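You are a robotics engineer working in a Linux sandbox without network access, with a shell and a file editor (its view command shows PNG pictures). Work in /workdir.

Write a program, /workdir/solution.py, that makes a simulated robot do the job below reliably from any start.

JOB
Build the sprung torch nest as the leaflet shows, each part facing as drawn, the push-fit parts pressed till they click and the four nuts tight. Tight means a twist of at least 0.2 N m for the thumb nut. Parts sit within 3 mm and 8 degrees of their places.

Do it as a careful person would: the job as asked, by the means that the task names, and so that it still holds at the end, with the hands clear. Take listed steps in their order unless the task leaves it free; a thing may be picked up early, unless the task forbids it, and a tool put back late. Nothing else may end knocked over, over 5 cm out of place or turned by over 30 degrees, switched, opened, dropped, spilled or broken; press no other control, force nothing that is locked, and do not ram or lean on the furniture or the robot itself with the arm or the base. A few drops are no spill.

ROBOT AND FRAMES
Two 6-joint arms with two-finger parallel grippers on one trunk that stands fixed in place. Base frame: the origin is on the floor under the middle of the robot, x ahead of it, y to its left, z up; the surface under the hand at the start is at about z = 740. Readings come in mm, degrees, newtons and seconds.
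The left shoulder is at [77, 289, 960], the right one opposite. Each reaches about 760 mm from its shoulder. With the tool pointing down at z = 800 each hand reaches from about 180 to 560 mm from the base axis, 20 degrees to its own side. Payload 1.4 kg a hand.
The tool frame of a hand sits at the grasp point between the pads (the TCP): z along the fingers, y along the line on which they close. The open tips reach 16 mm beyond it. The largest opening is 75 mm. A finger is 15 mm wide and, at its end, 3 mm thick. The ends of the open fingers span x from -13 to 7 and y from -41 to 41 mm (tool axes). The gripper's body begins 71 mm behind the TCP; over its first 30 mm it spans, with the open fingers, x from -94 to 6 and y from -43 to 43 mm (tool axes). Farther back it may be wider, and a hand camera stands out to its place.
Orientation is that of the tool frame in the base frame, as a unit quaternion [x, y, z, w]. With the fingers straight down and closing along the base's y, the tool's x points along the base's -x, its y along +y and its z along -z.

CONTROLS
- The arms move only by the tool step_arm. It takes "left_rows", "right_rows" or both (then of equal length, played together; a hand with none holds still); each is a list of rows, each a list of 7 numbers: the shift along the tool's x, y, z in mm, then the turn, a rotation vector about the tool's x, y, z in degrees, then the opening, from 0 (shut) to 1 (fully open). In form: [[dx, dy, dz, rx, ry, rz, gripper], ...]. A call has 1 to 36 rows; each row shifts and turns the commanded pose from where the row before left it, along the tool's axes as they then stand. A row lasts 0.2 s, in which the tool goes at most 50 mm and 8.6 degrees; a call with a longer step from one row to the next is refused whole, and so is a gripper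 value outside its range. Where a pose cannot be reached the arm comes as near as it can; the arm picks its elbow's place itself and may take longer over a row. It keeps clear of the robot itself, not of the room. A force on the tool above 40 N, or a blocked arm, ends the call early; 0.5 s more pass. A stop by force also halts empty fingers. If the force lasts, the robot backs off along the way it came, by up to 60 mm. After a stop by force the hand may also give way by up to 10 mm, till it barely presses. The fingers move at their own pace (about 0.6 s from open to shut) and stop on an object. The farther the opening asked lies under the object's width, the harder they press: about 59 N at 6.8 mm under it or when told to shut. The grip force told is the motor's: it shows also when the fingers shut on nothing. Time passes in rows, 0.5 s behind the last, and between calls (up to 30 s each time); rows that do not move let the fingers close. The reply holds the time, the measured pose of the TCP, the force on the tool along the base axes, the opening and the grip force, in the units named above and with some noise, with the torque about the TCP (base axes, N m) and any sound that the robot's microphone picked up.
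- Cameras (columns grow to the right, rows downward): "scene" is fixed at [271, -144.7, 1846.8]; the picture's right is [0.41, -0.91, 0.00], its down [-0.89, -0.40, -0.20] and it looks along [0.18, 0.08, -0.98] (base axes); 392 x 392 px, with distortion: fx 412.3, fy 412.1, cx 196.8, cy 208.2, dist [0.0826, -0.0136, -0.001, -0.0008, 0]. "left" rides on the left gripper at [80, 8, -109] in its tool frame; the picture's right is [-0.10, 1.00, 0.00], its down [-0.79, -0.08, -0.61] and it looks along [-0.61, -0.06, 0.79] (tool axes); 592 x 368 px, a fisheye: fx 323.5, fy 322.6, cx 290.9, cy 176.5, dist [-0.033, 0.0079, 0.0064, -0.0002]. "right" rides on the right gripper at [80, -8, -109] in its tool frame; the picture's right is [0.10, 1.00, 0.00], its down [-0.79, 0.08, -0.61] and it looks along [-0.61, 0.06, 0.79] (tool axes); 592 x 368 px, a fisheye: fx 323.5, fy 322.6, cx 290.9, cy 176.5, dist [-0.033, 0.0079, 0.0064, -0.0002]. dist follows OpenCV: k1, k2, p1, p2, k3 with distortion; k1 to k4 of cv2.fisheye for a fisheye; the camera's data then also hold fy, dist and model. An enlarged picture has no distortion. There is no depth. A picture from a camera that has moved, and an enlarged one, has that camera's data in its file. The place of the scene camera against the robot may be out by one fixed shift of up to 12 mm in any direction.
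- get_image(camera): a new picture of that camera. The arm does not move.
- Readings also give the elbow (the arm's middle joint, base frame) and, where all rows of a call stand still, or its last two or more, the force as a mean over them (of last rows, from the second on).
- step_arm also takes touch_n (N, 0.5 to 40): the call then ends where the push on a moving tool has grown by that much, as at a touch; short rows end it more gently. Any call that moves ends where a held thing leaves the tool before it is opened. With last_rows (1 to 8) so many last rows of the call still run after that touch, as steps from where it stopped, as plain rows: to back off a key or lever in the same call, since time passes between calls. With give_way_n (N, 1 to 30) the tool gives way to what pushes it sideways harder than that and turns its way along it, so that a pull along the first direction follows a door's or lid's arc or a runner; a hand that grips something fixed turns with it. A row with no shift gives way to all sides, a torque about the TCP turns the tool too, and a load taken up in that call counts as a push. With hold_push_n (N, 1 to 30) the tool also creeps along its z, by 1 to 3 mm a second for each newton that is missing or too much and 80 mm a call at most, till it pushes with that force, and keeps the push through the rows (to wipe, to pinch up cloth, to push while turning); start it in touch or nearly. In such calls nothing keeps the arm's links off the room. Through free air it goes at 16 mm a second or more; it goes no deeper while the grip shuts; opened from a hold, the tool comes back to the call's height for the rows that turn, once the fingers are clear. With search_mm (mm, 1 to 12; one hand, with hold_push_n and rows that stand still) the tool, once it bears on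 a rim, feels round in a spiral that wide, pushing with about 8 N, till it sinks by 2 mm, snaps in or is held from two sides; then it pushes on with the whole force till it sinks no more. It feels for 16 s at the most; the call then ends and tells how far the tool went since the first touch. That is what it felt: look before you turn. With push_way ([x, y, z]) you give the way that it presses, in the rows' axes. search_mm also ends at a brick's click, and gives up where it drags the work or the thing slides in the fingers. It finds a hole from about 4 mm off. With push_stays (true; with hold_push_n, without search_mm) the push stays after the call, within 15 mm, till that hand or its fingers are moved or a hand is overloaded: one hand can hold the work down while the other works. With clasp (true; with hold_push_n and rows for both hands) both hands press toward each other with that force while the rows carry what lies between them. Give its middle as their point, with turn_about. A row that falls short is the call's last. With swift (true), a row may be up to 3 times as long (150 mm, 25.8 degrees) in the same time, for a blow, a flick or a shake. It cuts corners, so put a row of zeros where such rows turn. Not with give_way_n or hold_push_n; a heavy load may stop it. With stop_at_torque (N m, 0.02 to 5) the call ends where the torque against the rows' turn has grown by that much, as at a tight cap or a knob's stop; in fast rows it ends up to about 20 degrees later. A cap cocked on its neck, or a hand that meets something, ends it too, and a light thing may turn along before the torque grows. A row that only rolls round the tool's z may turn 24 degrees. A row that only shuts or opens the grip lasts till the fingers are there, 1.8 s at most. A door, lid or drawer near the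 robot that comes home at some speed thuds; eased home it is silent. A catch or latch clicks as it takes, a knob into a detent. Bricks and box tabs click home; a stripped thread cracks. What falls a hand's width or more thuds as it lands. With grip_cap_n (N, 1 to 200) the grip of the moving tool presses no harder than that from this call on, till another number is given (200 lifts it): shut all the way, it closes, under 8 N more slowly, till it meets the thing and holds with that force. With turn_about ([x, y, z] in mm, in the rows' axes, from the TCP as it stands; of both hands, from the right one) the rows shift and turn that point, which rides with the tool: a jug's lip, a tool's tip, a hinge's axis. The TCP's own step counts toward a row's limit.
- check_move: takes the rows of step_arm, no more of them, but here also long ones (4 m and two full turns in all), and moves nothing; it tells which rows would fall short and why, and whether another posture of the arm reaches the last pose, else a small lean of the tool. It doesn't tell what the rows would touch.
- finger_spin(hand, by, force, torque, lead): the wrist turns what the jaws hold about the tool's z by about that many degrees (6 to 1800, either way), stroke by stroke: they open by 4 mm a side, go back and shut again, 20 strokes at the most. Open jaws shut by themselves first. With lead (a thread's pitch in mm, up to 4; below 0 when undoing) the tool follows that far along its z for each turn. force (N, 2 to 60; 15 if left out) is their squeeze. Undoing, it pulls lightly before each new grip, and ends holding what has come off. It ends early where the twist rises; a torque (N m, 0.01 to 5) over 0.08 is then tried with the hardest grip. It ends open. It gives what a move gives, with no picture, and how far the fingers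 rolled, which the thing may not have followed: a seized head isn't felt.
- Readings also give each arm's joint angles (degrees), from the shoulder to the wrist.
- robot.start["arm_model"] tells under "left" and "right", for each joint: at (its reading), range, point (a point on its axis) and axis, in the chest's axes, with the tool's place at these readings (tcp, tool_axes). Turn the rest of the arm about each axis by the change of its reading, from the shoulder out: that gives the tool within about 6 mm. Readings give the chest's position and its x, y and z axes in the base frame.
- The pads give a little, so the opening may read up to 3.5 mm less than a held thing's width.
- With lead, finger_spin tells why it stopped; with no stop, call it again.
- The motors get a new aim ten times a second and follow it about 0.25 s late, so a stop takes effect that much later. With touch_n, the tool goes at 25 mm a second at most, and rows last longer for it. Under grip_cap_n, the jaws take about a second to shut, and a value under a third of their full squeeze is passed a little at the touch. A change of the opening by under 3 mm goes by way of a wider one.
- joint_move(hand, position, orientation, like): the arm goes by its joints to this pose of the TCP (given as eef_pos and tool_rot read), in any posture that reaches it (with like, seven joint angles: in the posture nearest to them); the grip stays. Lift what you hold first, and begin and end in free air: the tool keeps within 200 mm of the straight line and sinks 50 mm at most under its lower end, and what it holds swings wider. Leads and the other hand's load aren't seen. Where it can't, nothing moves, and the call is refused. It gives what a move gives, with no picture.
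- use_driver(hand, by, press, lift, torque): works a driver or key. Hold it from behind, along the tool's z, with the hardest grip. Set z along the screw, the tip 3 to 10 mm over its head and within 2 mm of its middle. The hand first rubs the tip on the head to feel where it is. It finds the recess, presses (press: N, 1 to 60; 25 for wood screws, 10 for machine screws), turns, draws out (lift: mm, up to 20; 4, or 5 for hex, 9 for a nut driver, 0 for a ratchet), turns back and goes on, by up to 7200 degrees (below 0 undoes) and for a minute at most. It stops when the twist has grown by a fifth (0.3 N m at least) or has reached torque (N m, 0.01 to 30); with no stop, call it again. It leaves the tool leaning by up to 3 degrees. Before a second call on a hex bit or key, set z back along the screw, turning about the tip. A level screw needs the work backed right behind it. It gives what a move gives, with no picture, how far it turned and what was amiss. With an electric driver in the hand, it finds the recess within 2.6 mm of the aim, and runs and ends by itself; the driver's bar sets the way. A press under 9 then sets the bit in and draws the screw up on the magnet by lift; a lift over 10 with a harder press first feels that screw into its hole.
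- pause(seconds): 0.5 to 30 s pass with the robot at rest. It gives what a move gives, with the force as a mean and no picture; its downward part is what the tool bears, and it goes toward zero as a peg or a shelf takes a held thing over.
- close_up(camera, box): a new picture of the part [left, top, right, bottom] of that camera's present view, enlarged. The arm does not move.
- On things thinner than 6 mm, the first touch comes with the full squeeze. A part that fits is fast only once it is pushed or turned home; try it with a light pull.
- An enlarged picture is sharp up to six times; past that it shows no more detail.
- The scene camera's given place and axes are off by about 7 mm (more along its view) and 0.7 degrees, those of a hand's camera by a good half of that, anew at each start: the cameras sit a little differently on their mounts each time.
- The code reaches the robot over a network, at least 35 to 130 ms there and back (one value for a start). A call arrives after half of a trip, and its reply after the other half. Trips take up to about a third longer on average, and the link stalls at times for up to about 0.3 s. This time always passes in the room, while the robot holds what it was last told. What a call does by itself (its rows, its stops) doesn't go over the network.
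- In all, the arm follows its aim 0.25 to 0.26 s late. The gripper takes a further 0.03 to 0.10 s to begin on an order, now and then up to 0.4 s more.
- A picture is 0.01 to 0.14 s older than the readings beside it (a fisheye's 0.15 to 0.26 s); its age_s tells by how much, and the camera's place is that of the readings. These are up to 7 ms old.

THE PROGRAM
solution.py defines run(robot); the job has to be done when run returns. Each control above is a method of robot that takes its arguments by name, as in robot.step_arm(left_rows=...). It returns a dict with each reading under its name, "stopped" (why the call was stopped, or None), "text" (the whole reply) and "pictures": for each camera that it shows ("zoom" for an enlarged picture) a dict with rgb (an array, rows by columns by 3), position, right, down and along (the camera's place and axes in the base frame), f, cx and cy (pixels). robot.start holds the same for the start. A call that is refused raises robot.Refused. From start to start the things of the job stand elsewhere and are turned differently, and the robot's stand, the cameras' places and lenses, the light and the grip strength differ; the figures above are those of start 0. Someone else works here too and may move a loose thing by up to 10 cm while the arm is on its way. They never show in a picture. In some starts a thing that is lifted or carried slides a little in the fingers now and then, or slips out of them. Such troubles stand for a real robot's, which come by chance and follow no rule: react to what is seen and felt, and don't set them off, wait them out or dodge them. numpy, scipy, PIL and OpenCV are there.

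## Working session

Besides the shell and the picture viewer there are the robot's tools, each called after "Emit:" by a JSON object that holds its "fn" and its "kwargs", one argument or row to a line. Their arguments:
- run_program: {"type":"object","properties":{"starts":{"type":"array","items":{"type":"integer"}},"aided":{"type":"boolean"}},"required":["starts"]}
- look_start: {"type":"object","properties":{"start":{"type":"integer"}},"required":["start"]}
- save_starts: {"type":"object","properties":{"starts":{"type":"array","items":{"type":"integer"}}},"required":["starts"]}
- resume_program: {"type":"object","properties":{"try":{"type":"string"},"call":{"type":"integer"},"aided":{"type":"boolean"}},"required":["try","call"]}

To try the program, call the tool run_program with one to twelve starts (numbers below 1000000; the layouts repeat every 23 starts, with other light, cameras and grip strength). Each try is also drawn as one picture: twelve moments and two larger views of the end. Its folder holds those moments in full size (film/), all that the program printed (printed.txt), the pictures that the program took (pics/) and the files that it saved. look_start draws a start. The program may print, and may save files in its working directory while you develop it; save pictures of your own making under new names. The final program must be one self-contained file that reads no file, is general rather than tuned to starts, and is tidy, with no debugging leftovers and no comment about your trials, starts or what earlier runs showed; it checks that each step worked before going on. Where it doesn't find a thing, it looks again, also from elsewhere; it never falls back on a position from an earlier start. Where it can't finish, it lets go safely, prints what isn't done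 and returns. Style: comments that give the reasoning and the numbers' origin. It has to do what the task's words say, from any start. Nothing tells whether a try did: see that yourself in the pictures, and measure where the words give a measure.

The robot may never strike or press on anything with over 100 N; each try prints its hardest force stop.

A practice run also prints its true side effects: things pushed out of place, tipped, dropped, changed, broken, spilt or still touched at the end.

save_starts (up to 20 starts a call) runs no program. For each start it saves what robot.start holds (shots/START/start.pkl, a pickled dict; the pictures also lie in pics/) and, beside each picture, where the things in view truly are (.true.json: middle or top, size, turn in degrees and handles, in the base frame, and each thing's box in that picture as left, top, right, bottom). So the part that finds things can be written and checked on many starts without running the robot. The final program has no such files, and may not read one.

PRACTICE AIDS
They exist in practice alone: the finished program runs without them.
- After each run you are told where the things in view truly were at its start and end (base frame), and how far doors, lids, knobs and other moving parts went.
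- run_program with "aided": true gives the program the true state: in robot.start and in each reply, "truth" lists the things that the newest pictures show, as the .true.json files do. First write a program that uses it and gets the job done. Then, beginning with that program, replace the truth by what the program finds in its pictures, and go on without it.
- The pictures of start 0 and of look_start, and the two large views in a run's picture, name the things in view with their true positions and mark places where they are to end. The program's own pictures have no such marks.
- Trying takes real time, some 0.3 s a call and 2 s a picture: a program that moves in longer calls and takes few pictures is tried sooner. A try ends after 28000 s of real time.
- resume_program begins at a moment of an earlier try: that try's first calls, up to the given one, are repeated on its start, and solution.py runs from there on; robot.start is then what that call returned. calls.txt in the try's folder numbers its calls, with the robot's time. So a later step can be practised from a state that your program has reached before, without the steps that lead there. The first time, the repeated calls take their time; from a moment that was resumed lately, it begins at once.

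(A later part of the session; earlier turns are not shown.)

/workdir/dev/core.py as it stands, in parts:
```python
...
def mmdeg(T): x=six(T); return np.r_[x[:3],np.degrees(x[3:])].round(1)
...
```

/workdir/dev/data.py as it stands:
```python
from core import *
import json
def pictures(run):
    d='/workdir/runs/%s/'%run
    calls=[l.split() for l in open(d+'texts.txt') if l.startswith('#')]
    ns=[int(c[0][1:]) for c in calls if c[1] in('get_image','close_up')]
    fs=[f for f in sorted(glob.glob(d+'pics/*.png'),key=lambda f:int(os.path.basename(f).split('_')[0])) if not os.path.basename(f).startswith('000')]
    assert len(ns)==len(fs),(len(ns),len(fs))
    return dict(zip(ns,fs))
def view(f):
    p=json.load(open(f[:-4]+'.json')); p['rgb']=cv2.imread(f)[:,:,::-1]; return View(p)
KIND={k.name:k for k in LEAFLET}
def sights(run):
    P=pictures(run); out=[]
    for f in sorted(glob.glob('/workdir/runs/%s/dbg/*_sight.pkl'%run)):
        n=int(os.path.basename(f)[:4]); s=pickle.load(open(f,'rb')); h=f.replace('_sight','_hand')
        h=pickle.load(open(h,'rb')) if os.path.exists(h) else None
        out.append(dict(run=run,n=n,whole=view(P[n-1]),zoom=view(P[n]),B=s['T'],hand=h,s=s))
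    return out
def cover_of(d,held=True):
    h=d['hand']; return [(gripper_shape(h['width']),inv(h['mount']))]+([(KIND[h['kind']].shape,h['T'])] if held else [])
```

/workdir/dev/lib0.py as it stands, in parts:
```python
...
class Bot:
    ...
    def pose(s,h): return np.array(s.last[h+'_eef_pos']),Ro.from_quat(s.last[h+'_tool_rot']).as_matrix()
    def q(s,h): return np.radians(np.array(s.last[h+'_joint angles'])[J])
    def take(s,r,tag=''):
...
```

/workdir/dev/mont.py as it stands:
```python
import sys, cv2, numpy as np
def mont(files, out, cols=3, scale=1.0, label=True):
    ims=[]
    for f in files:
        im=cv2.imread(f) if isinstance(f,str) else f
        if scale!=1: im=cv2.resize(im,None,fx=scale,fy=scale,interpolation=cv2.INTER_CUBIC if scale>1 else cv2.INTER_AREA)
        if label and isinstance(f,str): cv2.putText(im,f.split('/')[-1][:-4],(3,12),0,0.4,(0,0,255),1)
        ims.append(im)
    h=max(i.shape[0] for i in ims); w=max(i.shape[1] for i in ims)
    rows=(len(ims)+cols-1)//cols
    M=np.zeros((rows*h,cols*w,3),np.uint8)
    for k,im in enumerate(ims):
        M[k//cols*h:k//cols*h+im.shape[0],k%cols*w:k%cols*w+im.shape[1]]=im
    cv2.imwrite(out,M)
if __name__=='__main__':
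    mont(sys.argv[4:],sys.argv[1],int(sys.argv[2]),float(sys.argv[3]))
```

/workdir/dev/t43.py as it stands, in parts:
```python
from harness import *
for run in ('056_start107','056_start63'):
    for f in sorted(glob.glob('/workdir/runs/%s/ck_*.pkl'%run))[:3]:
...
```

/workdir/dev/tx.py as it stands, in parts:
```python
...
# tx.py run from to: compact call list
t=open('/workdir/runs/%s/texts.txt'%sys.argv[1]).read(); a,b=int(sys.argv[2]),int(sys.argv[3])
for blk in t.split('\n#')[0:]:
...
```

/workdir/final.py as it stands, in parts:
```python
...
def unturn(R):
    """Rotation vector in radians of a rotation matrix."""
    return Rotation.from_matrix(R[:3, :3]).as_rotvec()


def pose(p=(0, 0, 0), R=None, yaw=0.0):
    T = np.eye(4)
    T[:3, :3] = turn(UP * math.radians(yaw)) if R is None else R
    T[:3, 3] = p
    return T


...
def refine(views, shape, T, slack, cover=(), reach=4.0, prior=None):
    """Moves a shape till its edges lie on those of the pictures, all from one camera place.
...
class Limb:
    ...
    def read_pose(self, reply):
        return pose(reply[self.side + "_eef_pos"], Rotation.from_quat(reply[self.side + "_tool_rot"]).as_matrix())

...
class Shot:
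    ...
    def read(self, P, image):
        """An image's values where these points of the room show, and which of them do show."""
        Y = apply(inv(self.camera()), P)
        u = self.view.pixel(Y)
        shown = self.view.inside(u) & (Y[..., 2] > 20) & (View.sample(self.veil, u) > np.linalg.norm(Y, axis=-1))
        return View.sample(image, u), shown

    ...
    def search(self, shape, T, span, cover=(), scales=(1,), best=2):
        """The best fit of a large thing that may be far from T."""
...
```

View /workdir/v/a.png

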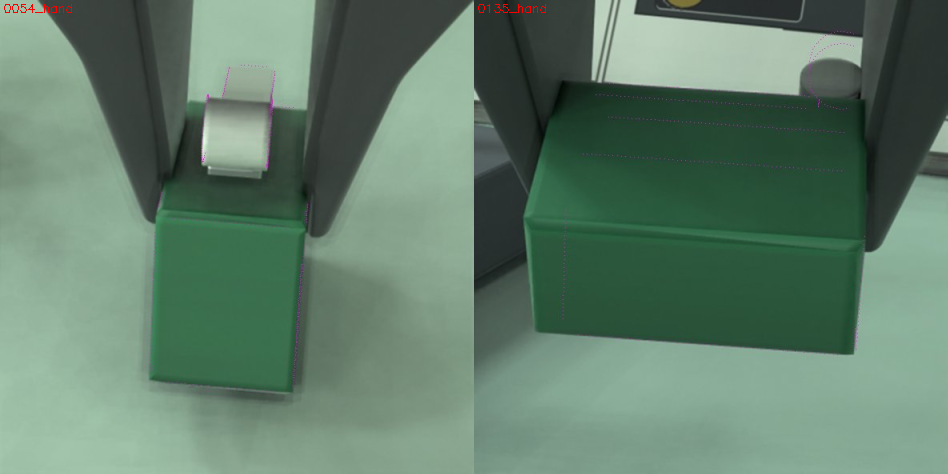

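```bash
cd /workdir/dev; cat > t44.py <<'E'
from data import *
import re,time
def reading(run,n):
    t=open('/workdir/runs/%s/texts.txt'%run).read(); blk=t[t.index('\n#%d '%n):]
    g=lambda k:np.array(eval(re.search('right_'+k+r': (.*)',blk)[1]))
    return pose(g('eef_pos'),Rotation.from_quat(g('tool_rot')).as_matrix()),g('joint angles')
for run,ns,B in (('056_start107',(47,51),pose((550,-105,TABLE),yaw=-90)),('056_start63',(126,130),pose((629,-58,TABLE),yaw=-95))):
    S={d['n']:d for d in sights(run) if d['n'] in ns}
    for n in ns:
        d=S[n]; cover=cover_of(d); t=time.time()
        fits=[refine([d['whole']],BASE,d['B']@pose((x,y,z)),[30,30,30,6,6,6],cover,10) for x in (-10,0,10) for y in (-10,0,10) for z in (-6,0,6)]
        f=max(fits,key=lambda f:f.share); print(run,n,np.sort([f.share for f in fits])[::-1][:12],mmdeg(inv(d['B'])@f.T),time.time()-t)
        T=B@inv(f.T)@inv(d['hand']['mount']); R,q=reading(run,n-2)
        print('   true',T[:3,3],'read',R[:3,3],'diff',T[:3,3]-R[:3,3],np.degrees(unturn(T@inv(R))),q)
E
python3 t44.py
```

```text
056_start107 47 [0.9  0.78 0.56 0.5  0.5  0.47 0.41 0.37 0.35 0.24 0.21 0.2 ] [ 0.2  0.3 -0.1  0.1 -0.1 -0.2] 1.2677383422851562
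   true [ 542.8  -113.76  805.76] read [ 552.1 -114.5  804.6] diff [-9.3   0.74  1.16] [ 0.7  -5.28  0.51] [ 15.7  70.    0.   35.   70.7  60.5 -71.4]
056_start107 51 [0.71 0.49 0.39 0.38 0.37 0.35 0.33 0.31 0.26 0.21 0.2  0.19] [-13.9   0.3   0.3  -1.6  -0.4  -0.3] 1.2686214447021484
   true [ 534.21 -114.86  793.5 ] read [ 554.3 -112.1  794.6] diff [-20.09  -2.76  -1.1 ] [ 0.93 -5.36  0.44] [ 15.7  76.4   0.   24.7  76.1  59.9 -71.9]
056_start63 126 [0.84 0.84 0.44 0.42 0.4  0.37 0.37 0.35 0.35 0.35 0.35 0.31] [ 0.2 -0.2 -0.3 -0.2  0.1  0.3] 1.3639976978302002
   true [620.63 -53.7  817.81] read [633.8 -54.6 810.9] diff [-13.17   0.9    6.91] [ 4.53 -3.58 -1.71] [ 27.2  74.7   0.   29.   42.9 111.   22.8]
056_start63 130 [0.55 0.46 0.4  0.39 0.37 0.34 0.34 0.34 0.31 0.31 0.3  0.3 ] [-6.5  6.6 -6.1 -0.9  0.8  1. ] 1.4273426532745361
   true [607.67 -63.4  801.04] read [632.  -58.3 794.9] diff [-24.33  -5.1    6.14] [ 4.34 -2.98 -1.94] [ 26.9  80.4   0.   20.3  48.1 110.7  22.6]
```

```bash
cd /workdir; ls; cp -r src src_bak10; wc -l src/*; cat dev/harness.py; cat dev/full.py; cat dev/quick.py; cat dev/core.py
```

```text
dev
final.py
pics
runs
shots
solution.py
src
src_bak1
src_bak2
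src_bak3
src_bak4
src_bak5
src_bak6
src_bak7
src_bak8
src_bak9
start0
v
    80 src/10_geom.py
   155 src/20_shape.py
   140 src/25_parts.py
   176 src/30_view.py
   165 src/40_kin.py
   214 src/50_arm.py
   424 src/60_world.py
   503 src/70_see.py
   510 src/80_work.py
    14 src/90_run.py
  2381 total
from core import *
import core,time,io,traceback
class Spy:
    def __init__(s,robot,n=0): s.r=robot; s.start=robot.start; s.n=n; s.last=robot.start; s.f=open('texts.txt','w',buffering=1)
    def __getattr__(s,k):
        def call(**a):
            s.n+=1; r=getattr(s.r,k)(**a); s.last=r; core.STATE['t']=r.get('time',core.STATE['t']); core.STATE['n']=s.n
            s.f.write('#%d %s %s\n%s\n'%(s.n,k,{x:(len(v) if x.endswith('rows') else v) for x,v in a.items()},r['text'])); return r
        return call
GLOB={id(k):('k',i) for i,k in enumerate(LEAFLET)}; GLOB.update({id(k.shape):('s',i) for i,k in enumerate(LEAFLET)}); GLOB[id(BASE)]=('b',0)
def save(job,name):
    class P(pickle.Pickler):
        def persistent_id(s,o): return ('r',0) if isinstance(o,Spy) else GLOB.get(id(o))
    with open('ck_%04d_%s.pkl'%(job.robot.n,name.replace(' ','_')),'wb') as f: P(f).dump(job)
def load(path,robot):
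    class U(pickle.Unpickler):
        def persistent_load(s,p): return robot if p[0]=='r' else BASE if p[0]=='b' else LEAFLET[p[1]] if p[0]=='k' else LEAFLET[p[1]].shape
    job=U(open(path,'rb')).load(); job.bench.__dict__.setdefault('shunned',[]); job.bench.__dict__.setdefault('haul',None); job.__dict__.setdefault('heading_for',None); return job
def begin(robot,resume=None):
    sys.stdout=open('out.txt','w',buffering=1); core.STATE['show']=True
    if resume:
        f=glob.glob('/workdir/runs/%s/ck_%04d_*.pkl'%resume)[0]; job=load(f,Spy(robot,resume[1])); fresh=Job.__new__(Job)
        b=job.bench; job.__dict__.setdefault('last_seen',None)
        if 'members' not in b.__dict__:
            b.nest,b.members=BASE,[]
            for t in b.things: t.home=t.clicked=False; t.lead=0; t.staged=0
            for t in b.things:
                if t.fitted and (t.kind is not NUT or t.tight):
                    if t.kind is NUT: t.T[2,3]=NUT_HOME
                    b.settle(t)
        return job
    return Job(Spy(robot))
def todo(job):
    for kind in LEAFLET:
        for seat in kind.seats:
            t=job.bench.seated(kind,seat)
            if t is None or not t.home: yield kind,seat
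def truth(job,*names):
    r=job.robot.get_image(camera='scene')
    return [(t['name'],t['centre'],t['yaw'],t.get('tilt')) for t in r.get('truth',[]) if any(n in t['name'] for n in names)]
import sys; sys.path.insert(0,'/workdir/dev')
from harness import *
def run(robot):
    job=begin(robot); kind=SWITCH
    try:
        job.eyes.survey(); save(job,'survey')
        for kind,seat in todo(job):
            if os.path.exists('/workdir/abort'): break
            job.install(kind,seat); save(job,kind.name)
    except Trouble: traceback.print_exc(file=sys.stdout)
    except Exception:
        traceback.print_exc(file=sys.stdout)
        if kind in (SWITCH,BUFFER): open('/workdir/abort','w')
    try: job.recover(False)
    except Exception: traceback.print_exc(file=sys.stdout)
    log('END',job.left_to_do())
import sys; sys.path.insert(0,'/workdir/dev')
from harness import *
def run(robot):
    core.NUT_HOME+=5; Job.FIRM=-1
    job=begin(robot); kind=SWITCH
    try:
        job.eyes.survey(); save(job,'survey')
        for kind,seat in todo(job):
            if os.path.exists('/workdir/abort') or time.time()-STATE['t0']>2700: break
            job.install(kind,seat); save(job,kind.name)
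    except Trouble: traceback.print_exc(file=sys.stdout)
    except Exception:
        traceback.print_exc(file=sys.stdout)
        if kind in (SWITCH,BUFFER): open('/workdir/abort','w')
    try: job.recover(False)
    except Exception: traceback.print_exc(file=sys.stdout)
    log('END',job.left_to_do())
import glob,os,pickle,sys
_d=os.path.dirname(os.path.abspath(__file__))
for _f in sorted(glob.glob(_d+'/../src/*.py')):
    exec(compile(open(_f).read(),_f,'exec'))
from mont import mont
np.set_printoptions(precision=2,suppress=True,linewidth=170)
def draw(view,items,scale=1,crop=None,flip=True):
    im=np.clip(view.rgb[:,:,::-1],0,255).astype(np.uint8).copy()
    if scale!=1: im=cv2.resize(im,None,fx=scale,fy=scale,interpolation=cv2.INTER_CUBIC)
    for it in items:
        sh,T=it[:2]; cover=it[2] if len(it)>2 else ()
        _,u,n,_,_=view.trace(sh,T,cover,300)
        for x,y in np.round((u+.5)*scale-.5).astype(int): im[y,x]=(255,0,255)
    return im[::-1,::-1].copy() if flip else im
import time as _time
STATE=dict(t=0,n=0,k=0,show=False,t0=_time.time())
def log(*a): print('[%d %.0fs r%.0f c%.0f]'%(STATE['n'],STATE['t'],_time.time()-STATE['t0'],_time.process_time()),*a)
def mmdeg(T): x=six(T); return np.r_[x[:3],np.degrees(x[3:])].round(1)
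def describe(arm,T):
    z=T[:3,2]; y=T[:3,1]; h=math.degrees(math.atan2(-y[0],y[1])); t=math.degrees(math.atan2(z[0]*math.cos(math.radians(h))+z[1]*math.sin(math.radians(h)),-z[2]))
    return '(%.0f,%.0f) h%.0f t%.0f q%s'%(T[0,3],T[1,3],h,t,np.degrees(arm.joints(T[None])[0]).round().astype(int))
def show(name,view,items,data=None):
    if not STATE['show']: return
    os.makedirs('dbg',exist_ok=True); base='dbg/%04d_%s'%(STATE['n'],name)
    cv2.imwrite(base+'.jpg',draw(view,items),[1,85])
    if data is not None: pickle.dump(data,open(base+'.pkl','wb'))
def spy(job,tw):
    if not STATE.get('spy') or tw<0.14: return ''
    r=job.robot.get_image(camera='scene'); 
    return [(t['name'][-4:],t['centre'],t['yaw'],t.get('tilt')) for t in r.get('truth',[]) if STATE['spy'](t)]
```

```bash
cd /workdir; cat src/80_work.py
```

```text
# ---------------------------------------------------------------- picking and fitting

class Fitting:
    """Brings the part in the hand onto its seat. The fits have about half a millimetre of play, less than
    any one move of these arms is good for, so the hand looks, feels for the mouth and looks again."""

    def __init__(self, job, leg):
        self.job, self.arm, self.end, self.kind = job, leg.arm, leg.end, job.held.kind

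    def tool_at(self, height):
        return self.job.belief.base() @ shifted(self.end, UP * height) @ inv(self.job.grip)

    def point(self):
        return (self.arm.tool() @ self.job.grip)[:3, 3]

    def offset(self):
        return inv(self.end) @ inv(self.job.belief.base()) @ self.arm.tool() @ self.job.grip

    def miss(self):
        """How far the part is aside from the mouth, clear above it, and askew."""
        off = self.offset()
        return norm(off[:2, 3]), off[2, 3] - self.kind.depth, math.degrees(norm(unturn(off)))

    def look(self, touching=True):
        job, depth = self.job, self.kind.depth
        _, job.grip = job.eyes.sight(self.arm, apply(self.end, [(0, 0, depth), (0, 0, max(0, depth - 20))]), job.held, job.grip, touching)
        log('  seen', mmdeg(self.offset()), 'clear', round(self.miss()[1], 1), ['snap'] * self.arm.clicked)  #D
        return self.miss()

    def rests(self, clear):
        """The part lies on the mouth, which tells its distance from the camera better than its size does."""
        arm, job = self.arm, self.job
        ray = unit(self.point() - arm.camera()[:3, 3])
        step = (np.clip(clear, -1.0, 0.0) - clear) * ray[2] / (ray[2] ** 2 + 0.1)
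        job.grip = inv(arm.tool()) @ shifted(arm.tool() @ job.grip, step * ray)
        log('  rests', round(step, 1))  #D

    def enter(self):
        arm, depth = self.arm, self.kind.depth
        hover = depth + 10 + self.kind.height / 8       # a tall part can slide far in the fingers
        if self.kind is PLATE and abs(self.job.grip[1, 1]) > 0.7:
            # Held lengthwise, the plate hides the base till the posts come through, so the first look is from beside it.
            T = self.tool_at(hover)
            self.job.go(arm, shifted(T, 60 * T[:3, 1] * np.sign(T[:3, 1] @ (arm.links.foot - T[:3, 3]))))
            self.look(False)
        self.job.go(arm, self.tool_at(hover))
        arm.clicked, last, pecks = False, "hover", 0
        for _ in range(18):
            if arm.clicked:
                return
            aside, clear, askew = self.look(last != "hover")
            if last != "hover" and aside < min(6, depth / 2) and clear < -min(5.5, 0.7 * depth):
                return
            if last == "peck" and (aside < 1.2 and clear < 2 or aside < 4 and clear < -1.2):    # caught in the chamfer, perhaps
                log('  harder')  #D
                arm.follow(arm.line(shifted(arm.tool(), -UP * min(7, depth + clear)), 1.5), force=-7 * UP)
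                last = "push"
                continue
            if last != "hover" and aside < 8 and -2 < clear < 7 and self.kind is not PLATE:
                self.rests(clear)
                aside, clear, askew = self.miss()
            if aside > 7 or askew > 2.2 or not -3 < clear < 16:
                if clear < 4:
                    arm.glide(arm.line(shifted(arm.tool(), UP * (7 - clear)), 3))
                arm.glide(arm.line(self.tool_at(depth + 8), 2))
                last = "hover"
            else:
                log('  peck')  #D
                arm.peck(self.point(), (self.tool_at(depth) @ self.job.grip)[:3, 3], (3, 2, 4)[pecks % 3], 4)
                last, pecks = "peck", pecks + 1
        raise Trouble(f"the {self.kind.name} does not go on")

    def lower(self):
        arm = self.arm
        if not arm.clicked:
            arm.follow(arm.line(self.tool_at(-1), 4 if self.kind.depth > 20 else 2), force=-3 * UP)
            log('  down', mmdeg(self.offset()), arm.reply[arm.side + '_wrist_force'], ['snap'] * arm.clicked)  #D
            if self.offset()[2, 3] > max(16, self.kind.depth - 14):        # a bush may rest on the plate, 8 mm up
                raise Trouble(f"the {self.kind.name} does not slide down its post")

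    def lower_plate(self):
        """The bushes' chamfers take up only 1.5 mm, so the holes are centred on the posts before the plate rests."""
        arm, corners = self.arm, np.c_[POSTS, np.zeros(4)]
        arm.glide(arm.line(self.tool_at(8), 3))
        for _ in range(5):
            self.look()
            worst = np.linalg.norm((apply(self.offset(), corners) - corners)[:, :2], axis=1).max()
            log('  worst %.1f' % worst)  #D
            if worst < 1.1:
                break
            arm.trim(self.tool_at(7), self.point())
        down = np.linalg.solve(arm.rates(self.point())[:, arm.FINE], -UP)
        arm.creep(np.outer(np.linspace(0, self.offset()[2, 3] + 2, 12), down), np.r_[np.zeros(8), np.linspace(0, arm.weight, 4)])

    def press(self, forces):
        arm = self.arm
        for force in forces:
            with suppress(Stopped):     # the jolt as a part goes home can trip the force limit
                if arm.clicked or not arm.press(self.point(), force):
                    return
            log('  pressed', force, mmdeg(self.offset()), arm.reply[arm.side + '_wrist_force'], ['snap'] * arm.clicked)  #D

    def wriggle(self):
        """Pressed alone, a bush locks on the rim of a hole that is off centre. Turned to and fro, it pushes the plate into line."""
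        arm = self.arm
        for force in (7, 10, 13):
            if self.offset()[2, 3] < 2.5:
                return
            arm.ease()
            P, T = pose(self.point()), arm.tool()
            swings = [shifted(P @ pose(yaw=7 * math.sin(k * math.pi / 4)) @ inv(P) @ T, -UP * k / 6) for k in range(1, 25)]
            with suppress(Stopped):     # the jolt as it slides home
                arm.press(self.point(), force)
                arm.follow(Links.confine(arm.joints(np.array(swings))), force=-force * UP)
            arm.ease()
            arm.follow([arm.q] * 3, force=-3 * UP)
            log('  wriggled', force, mmdeg(self.offset()), arm.reply[arm.side + '_wrist_force'])  #D

    def click(self):
        """Presses till the part clicks. If it doesn't, the fingertips may bear on the socket, so they take hold higher."""
        arm, job = self.arm, self.job
        for again in range(3):
            if again:
                log('  regrip')  #D
                arm.ease()
                if self.look()[1] > -2:
                    raise Trouble(f"the {self.kind.name} has not gone in")
                part = arm.tool() @ job.grip
                arm.set_opening(arm.width + 1.5 + 2 * Bench.PLAY_RELEASE)
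                arm.glide(arm.line(shifted(arm.tool(), UP * 3), 1))
                arm.set_opening(0)
                job.grip = inv(arm.tool()) @ part
            self.press((7, 11, 15, 19, 23))
            if arm.clicked:
                return


class Job:
    # The nut's twist as read in N m. The joints' friction shows as up to 0.23 of it, so 0.5 leaves more than the 0.2 asked.
    # A weak grip slips before that, but not below FIRM.
    TIGHT, FIRM = 0.5, 0.38

    def __init__(self, robot):
        self.robot, self.belief = robot, Belief()
        self.arms = [Arm(robot, side, self.belief) for side in ("left", "right")]
        self.bench = Bench(self.arms, self.belief)
        self.eyes = Eyes(robot, self.arms, self.bench, self.go)
        self.busy = self.arms[0]            # the arm that moved last
        self.held = self.grip = None        # the thing in that hand, and its pose in the tool's frame
        self.last_seen = None               # the place of a part that has gone missing
        self.heading_for = None             # the goal of the last long move

    def go(self, arm, goal, opening=None):
        """Takes one hand to goal over the things on the bench, once the other is out of the way."""
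        for other in self.arms:
            if other is not arm and norm(other.tool()[:3, 3] - parking(other.side)[:3, 3]) > 40:
                self.busy = other
                other.glide(self.bench.route(other, parking(other.side), other.width)[0])
        self.busy, self.heading_for = arm, goal
        path, wait = self.bench.route(arm, goal, arm.width if opening is None else opening, self.held, self.grip)
        arm.glide(path, opening, wait)

    def missing(self, thing):
        """Strikes a part off the list, so that it is looked for anew."""
        self.bench.things.remove(thing)
        self.last_seen = self.bench.where(thing)[:3, 3] * [1, 1, 0] + TABLE * UP
        return Missing(f"the {thing.kind.name} is not where it should be")

    def approach(self, thing, seat, give=None):
        """Looks at a thing from above the grasp that the plan gives, till plan and picture agree. None if it lies too far."""
        kind, bench, arm = thing.kind, self.bench, None
        if not thing.looked_at and (kind is TUBE or bench.hardship(thing) > 10) and not self.eyes.inspect(thing):
            raise self.missing(thing)
        for _ in range(6):
            if bench.too_far(thing):
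                return None
            leg = bench.plan(thing, seat, arm, give)
            arm, before, known, effort = leg.arm, thing.T, thing.looked_at, bench.effort(leg, thing)
            log('leg', kind.name, arm.side, 'last' if leg.last else leg.end[:2, 3], describe(arm, thing.T @ leg.grasp), describe(arm, (self.belief.base() if leg.last else np.eye(4)) @ leg.end @ leg.grasp))  #D
            hover = leg.above(thing, bench.HOVER + (0 if known else 8), 8)
            if arm.miss(hover) > 16:
                self.go(arm, hover, min(arm.FULL, leg.opening + 14))
            # From so near, the tube may have only white walls behind it; it has just been measured anyway.
            if not self.eyes.locate(arm, thing) and kind is not TUBE:
                raise self.missing(thing)
            moved = inv(before) @ thing.T
            if norm(moved[:3, 3]) < 10 and abs(yaw_of(moved)) < 15 and (known or not kind.faced) and bench.effort(leg, thing) <= effort + 2:
                return leg
        raise Trouble(f"the pictures do not agree on where the {kind.name} is")

    def rake(self, thing):
        """Sets the tube over a far part and draws it nearer. The flat hand can't see the tube's foot,
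        so it measures the part before, from nearly the same posture. A nut leaves 4 mm of play."""
        bench, height = self.bench, thing.kind.height
        way, give = bench.plan_rake(thing)
        a, tube = give.min((1, 2)).argmin(), bench.easiest(TUBE, TUBE.seats[0])
        arm, give[1 - a] = self.arms[a], np.inf
        log('rake', thing.kind.name, arm.side, way, give.min())  #D
        self.go(arm, bench.close_view(arm, thing), arm.FULL)
        arm.rest()
        if not self.eyes.locate(arm, thing):
            raise self.missing(thing)
        way, give = bench.plan_rake(thing, FETCH & np.isfinite(give.min((1, 2), keepdims=True)))
        leg = self.approach(tube, inv(self.belief.base()) @ pose(thing.T[:3, 3]), give)
        self.pick(tube, leg)
        if not leg.last:
            tube.staged += 1
            self.put_down(leg.end)
            return
        over, tube.staged = self.belief.base() @ leg.end, 0

        def tool_at(step):
            return shifted(over, step) @ inv(self.grip)

        def foot():
            return (arm.tool() @ self.grip)[:3, 3]

        self.go(arm, tool_at(UP * (height + 20)))
        arm.rest()
        grip = self.eyes.in_hand(arm, tube, self.grip)
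        self.grip = self.grip if grip is None else grip
        arm.glide(arm.line(tool_at(UP * (height + 13)), 2))
        for _ in range(3):
            log('  over', foot() - over[:3, 3], np.degrees(arm.q).round(), spy(self, 1))  #D
            if norm((foot() - over[:3, 3])[:2]) < 0.9:
                break
            arm.trim(tool_at(UP * (height + 10)), foot())
        arm.follow(arm.line(tool_at(UP * 2), 1.5))
        for sway in (2, 3.5, 5):
            log('  set', foot() - over[:3, 3], spy(self, 1))  #D
            if foot()[2] - over[2, 3] < 9:
                break
            arm.peck(foot(), np.r_[over[:2, 3], foot()[2]], sway, 1)
            arm.follow(arm.line(tool_at(UP * 2), 1.5))
        else:
            raise Trouble(f"the tube does not go over the {thing.kind.name}")
        arm.follow(arm.line(tool_at(UP * 3 + way), 2.5))
        log('  drawn', foot() - over[:3, 3], spy(self, 1))  #D
        way -= unit(way) * np.clip(17.6 - thing.kind.radius, 2, 5)      # back by the play, so that the tube rises clear of the part
        arm.glide(arm.line(tool_at(UP * 3 + way), 1))
        arm.glide(arm.line(tool_at(UP * (height + 20) + way), 2.5))
        thing.T = shifted(thing.T, way)
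        self.put_down(bench.refuge(arm, tube, self.grip, thing))
        if not self.eyes.inspect(thing):
            raise self.missing(thing)

    def haul(self, way):
        """Takes the bare base by its pocket and slides it this way. The pull leans upward, along
        the hand, as the wrist is too soft for a level one; it lifts less than the payload, and grows till the base follows."""
        bench, seat, self.bench.haul = self.bench, POCKET.seats[0], []
        W = self.belief.base() @ seat
        cost = np.maximum(*(bench.options(POCKET, shifted(W, s * way), 25, np.isfinite(POCKET.widths) & ~FETCH, bench.PLAY_OPEN) for s in (0, 1)))
        cost += 4 * ((W @ POCKET.grasps)[..., :3, 1] @ unit(way)) ** 2
        a, t, h = np.unravel_index(cost.argmin(), cost.shape)
        if not np.isfinite(cost.min()):
            return
        arm, hold, force = self.arms[a], seat @ POCKET.grasps[t, h], 7
        log('haul', way, arm.side, describe(arm, self.belief.base() @ hold), cost.min())  #D
        self.go(arm, shifted(self.belief.base() @ hold, UP * 25), POCKET.widths[h] + 2 * bench.PLAY_OPEN)
        for height in (9, -4):
            self.eyes.sight(arm, seat[None, :3, 3])
            arm.follow(arm.line(shifted(self.belief.base() @ hold, UP * height), 2), force=-2 * UP * (height < 0))
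        arm.grasp(POCKET.name, POCKET.widths[h])
        start, left = arm.tool(), norm(way)
        while left > 3 and force < 18:
            arm.follow(arm.line(shifted(start, way - unit(way) * max(0, left - 7)), 2), force=force * unit(way) + min(force, 12) * UP)
            before, left = left, norm(way) - (arm.tool() - start)[:3, 3] @ unit(way)
            force += 0.8 * (before - left < 3)
            log('  hauled', round(left, 1), force, mmdeg(inv(start) @ arm.tool()), arm.reply[arm.side + '_wrist_force'], spy(self, 1))  #D
        arm.ease()
        self.belief.put_base(arm.tool() @ inv(start) @ self.belief.base(), (4, 4, 0.05))
        arm.set_opening(POCKET.widths[h] + 2 * bench.PLAY_OPEN)
        arm.glide(arm.line(shifted(arm.tool(), UP * 25), 6))
        self.eyes.sight(arm, seat[None, :3, 3])

    def close_in(self, thing, leg):
        """Brings the open fingers round a part and looks whether they are right. Tips that bite only
        a part's upper edge squeeze it out like a pip. Low ones at worst meet the socket, so they do at a pinch."""
        arm, (below, above) = leg.arm, leg.leeway
        arm.glide(arm.line(leg.above(thing, 12, 7), 8), leg.opening)
        arm.glide(arm.line(leg.above(thing, 0, 0), 3))
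        for trims in range(7):
            arm.rest()
            grip = self.eyes.in_hand(arm, thing, inv(arm.tool()) @ thing.T)
            if grip is not None:
                thing.T = pose((arm.tool() @ grip)[:3, 3], thing.T[:3, :3])
            elif thing.kind is not TUBE:
                raise self.missing(thing)
            goal, pinch = leg.above(thing, 0, 0), apply(arm.tool(), PINCH)
            aside, ahead, high = np.array([goal[:3, 1], np.cross(goal[:3, 1], UP), UP]) @ (pinch - apply(goal, PINCH))
            log('  at grasp', mmdeg(inv(goal) @ arm.tool()), np.array([aside, ahead, high]))  #D
            if abs(aside) < 3 and -2.2 < ahead < 4 and high < above and (high > -below or trims > 4):
                return
            # At full stretch a trim shares out what it can't mend, so tips that stay high are aimed lower each time.
            arm.trim(shifted(goal, UP * (np.clip(above - 2.5, -0.3 * below, 0) - max(0, trims - 1) * (high >= above))), pinch)
        raise Trouble(f"the fingers do not come to the {thing.kind.name}")

    def pick(self, thing, leg):
        arm, kind = leg.arm, thing.kind
        self.close_in(thing, leg)
        if kind is PLATE:               # its socket's wall is only 6 mm high, so the tips go right down beside it
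            arm.follow(arm.line(leg.above(thing, -3, 0), 1), force=-2 * UP)
        # Lengthwise, a pad may pass the sensor's connector and meet its case.
        arm.grasp(kind.name, leg.width, 40.6 if kind is SENSOR and leg.width > 40 else leg.width)
        self.held, self.grip = thing, inv(arm.tool()) @ thing.T @ pose(yaw=leg.skew)
        self.grip[1, 3] = inv(leg.grasp)[1, 3] * (arm.width > leg.width - 5)        # the pads have centred it
        if kind is PLATE:
            arm.weight, arm.burden = PLATE_WEIGHT, self.grip[:3, 3]
            arm.ease()

    def release(self, T, fitted=False):
        arm, thing, self.held = self.busy, self.held, None
        thing.fitted, thing.T, arm.weight = fitted, T, 0.0
        thing.looked_at &= thing.kind is not TUBE       # no near look would show how its slot has turned meanwhile
        arm.ease()
        arm.set_opening(arm.FULL if thing.kind is TUBE else arm.width + 1.5 + 2 * self.bench.PLAY_RELEASE)

    def put_down(self, end):
        arm, thing = self.busy, self.held
        self.go(arm, shifted(end @ inv(self.grip), UP * 14))
        grip = self.eyes.in_hand(arm, thing, self.grip)
        self.grip = self.grip if grip is None else grip
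        arm.follow(arm.line(shifted(end @ inv(self.grip), -UP * 4), 3), force=-(3 + arm.weight) * UP)
        T = arm.tool() @ self.grip
        log('  put down', mmdeg(inv(end) @ T))  #D
        self.release(pose((*T[:2, 3], TABLE), yaw=yaw_of(T)))

    def fit(self, leg, seat):
        arm, thing, kind, fitting = leg.arm, self.held, self.held.kind, Fitting(self, leg)
        fitting.enter()
        if kind is PLATE:
            fitting.lower_plate()
        else:
            fitting.lower()
        if kind.clicks:
            fitting.click()
        elif kind is BUSH:
            fitting.wriggle()
            fitting.press((7, 12))
        log('  SEATED', kind.name, mmdeg(fitting.offset()), ['snap'] * arm.clicked)  #D
        self.release(seat.copy(), fitted=True)
        arm.glide(arm.line(shifted(arm.tool(), UP * 14), 7), arm.opening + 8 * (kind is not PLATE))
        thing.clicked = arm.clicked
        if kind is not NUT:
            self.check(thing, arm)

    def behold(self, thing, arm=None):
        """How far a fitted part is from its place, as this hand sees it from where it is, or else as seen from above."""
        off = self.eyes.examine(arm, thing) if arm else None
        for arm, T in self.bench.viewpoints(self.bench.where(thing)[:3, 3])[:3] if off is None else []:
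            self.go(arm, T, arm.FULL)
            if (off := self.eyes.examine(arm, thing)) is not None:
                break
        if off is None:
            raise self.missing(thing)
        return off

    def check(self, thing, arm=None):
        """Makes sure that a part which has been let go is home. If not, it counts as loose again."""
        kind = thing.kind
        if not thing.clicked:
            off = self.behold(thing, arm)
            # A push fit that looks home without a click is taken out and pressed in once more.
            if off[2, 3] > 3 or kind.clicks and not thing.retaken:
                thing.T, thing.fitted, thing.retaken = self.bench.where(thing) @ pose(off[:3, 3]), False, True
                raise Trouble(f"the {kind.name} stands {off[2, 3]:.1f} mm above its seat" + kind.clicks * " and has not clicked")
        if kind is TUBE:                # its boss doesn't set its facing, as the sockets do for the boxes
            seen = Thing(kind, self.bench.where(thing))
            turned = yaw_of(inv(self.belief.base()) @ seen.T) if self.eyes.inspect(seen) else 0
            log('  turned', turned)  #D
            if abs(turned) > 6:
                thing.T, thing.fitted, thing.looked_at = seen.T, False, True
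                raise Trouble(f"the tube's slot is {turned:.0f} degrees off the front")
        self.bench.settle(thing)

    def screw(self, nut):
        """Runs a nut down and tightens it. Few posts are in reach of an upright hand, so the wrist's own
        spin won't do: the leaning hand swings round the post instead."""
        _, arm, tilt, headings = self.bench.plan_strokes(nut)
        if arm is None:
            raise Trouble("no hand has room to turn the thumb nut")
        opening, span, firm = NUT.widths[0] + 2 * self.bench.PLAY_TURN, headings[0] - headings[-1], 0

        def tools():
            return np.array([self.bench.where(nut) @ grasp(3.5, h, tilt) for h in headings])

        def twist():
            lever = (arm.tool() - self.bench.where(nut))[:3, 3] / 1000
            return arm.reply[arm.side + "_moment"][2] + np.cross(lever, arm.reply[arm.side + "_wrist_force"])[2]

        def measure():
            off = self.eyes.examine(arm, nut)
            if off is not None:                 # a picture errs by up to 1.7 mm, so the count of turns keeps a say
                nut.T[2, 3] += 0.6 * off[2, 3]

        log('strokes', arm.side, tilt, headings[0], headings[-1])  #D
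        self.go(arm, shifted(tools()[0], UP * 16), opening)
        for stroke in range(int(4500 / span)):          # six turns bring it down
            if stroke % 4 == 0:
                measure()
                arm.glide(arm.line(tools()[0], 3))
            for _ in range(3):
                if arm.miss(tools()[0]) > 5:
                    log('  trim', mmdeg(inv(tools()[0]) @ arm.tool()))  #D
                    arm.trim(tools()[0], apply(arm.tool(), PINCH))
            try:
                arm.grasp(NUT.name, NUT.widths[0])
            except Missing as missed:
                arm.set_opening(opening)
                self.behold(nut, arm)
                raise Trouble(missed) from None
            # Within a turn of the bush, the twist is read every 15 degrees.
            path, most, near = arm.joints(tools()), 0.0, nut.T[2, 3] < NUT_HOME + 1.5
            for part in np.array_split(path[1:], len(path) // 2 if near else 1):
                arm.follow(part, force=-2 * UP)
                most = max(most, twist())
                log('  twist %.2f' % twist(), stroke, round(nut.T[2, 3], 1), arm.width, arm.reply[arm.side + '_wrist_force'], arm.reply[arm.side + '_moment'])  #D
                if most > self.TIGHT:
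                    break
            arm.ease()
            arm.set_opening(opening)
            nut.T[2, 3] = max(NUT_HOME, nut.T[2, 3] - PITCH * span / 360)
            firm = firm + 1 if most > self.FIRM else 0
            if most > self.TIGHT or firm == 3:
                break
            back = arm.joints(tools())[-2::-1]          # slowed at its end, or the arm overshoots
            arm.glide(np.vstack([back[:-1], back[-1] + np.outer([0.45, 0.12, 0], back[-2] - back[-1])]))
        else:
            raise Trouble("the thumb nut does not come tight")
        arm.glide(arm.line(shifted(arm.tool(), UP * 16), 8))
        measure()
        if nut.T[2, 3] > NUT_HOME + 1.8:
            raise Trouble("the thumb nut is stiff before it meets its bush")
        nut.T[2, 3] = NUT_HOME
        self.bench.settle(nut)

    def carry(self, thing, seat):
        leg = self.approach(thing, seat)
        if leg is None:
            self.rake(thing)
            return
        self.pick(thing, leg)
        if leg.last:
            self.fit(leg, seat)
        else:
            thing.staged += seat is not None
            self.put_down(leg.end)

    def done(self, kind, seat):
        thing = self.bench.seated(kind, seat)
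        return thing is not None and thing.home

    def install(self, kind, seat):
        """Fits one part, in as many carries as it takes. After any trouble it is taken anew."""
        troubles, self.bench.shunned = 0, []
        for _ in range(30):
            try:
                if thing := self.bench.seated(kind, seat):
                    (self.screw if kind is NUT else self.check)(thing)
                elif (way := self.bench.haul_way()) is not None:
                    self.carry(path[0], None) if (path := self.bench.in_path(way)) else self.haul(way)
                elif mover := self.bench.in_the_way():
                    self.carry(mover, None)
                else:
                    self.carry(self.bench.easiest(kind, seat), seat)
            except Trouble as trouble:
                print(f"Trouble with the {kind.name}: {trouble}")
                if STATE.get('strict'): raise  #D
                troubles += 1
                if not self.slipped():
                    self.bench.shunned.append((self.busy, self.heading_for))
                self.recover(search=isinstance(trouble, Missing))
            if self.done(kind, seat):
                return
            if troubles == 10 or self.held:
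                break
        raise Trouble(f"many tries did not fit the {kind.name}")

    def slipped(self):
        return self.held is not None and self.busy.width < 0.6 * np.nanmin(self.held.kind.widths)

    def clear_hand(self):
        """Empties the busy hand without dropping anything, and lifts it. True if it had lost its part."""
        arm, thing = self.busy, self.held
        arm.ease()
        lost = self.slipped()
        if lost:
            thing.T = arm.tool() @ self.grip
            self.missing(thing)
            self.held, arm.weight = None, 0.0
        elif thing:
            self.put_down(self.bench.refuge(arm, thing, self.grip))
        elif arm.opening == 0:
            arm.set_opening(arm.width + 1.5 + 2 * self.bench.PLAY_RELEASE)
        self.go(arm, parking(arm.side))
        return lost

    def recover(self, search):
        for _ in range(3):
            try:
                if self.clear_hand() or search:
                    search = True
                    self.eyes.survey_again(self.last_seen)
                    self.last_seen = None
                return
            except Trouble as trouble:
                print(f"Trouble while clearing up: {trouble}")

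    def left_to_do(self):
        return [kind.name for kind in LEAFLET for seat in kind.seats if not self.done(kind, seat)]
```

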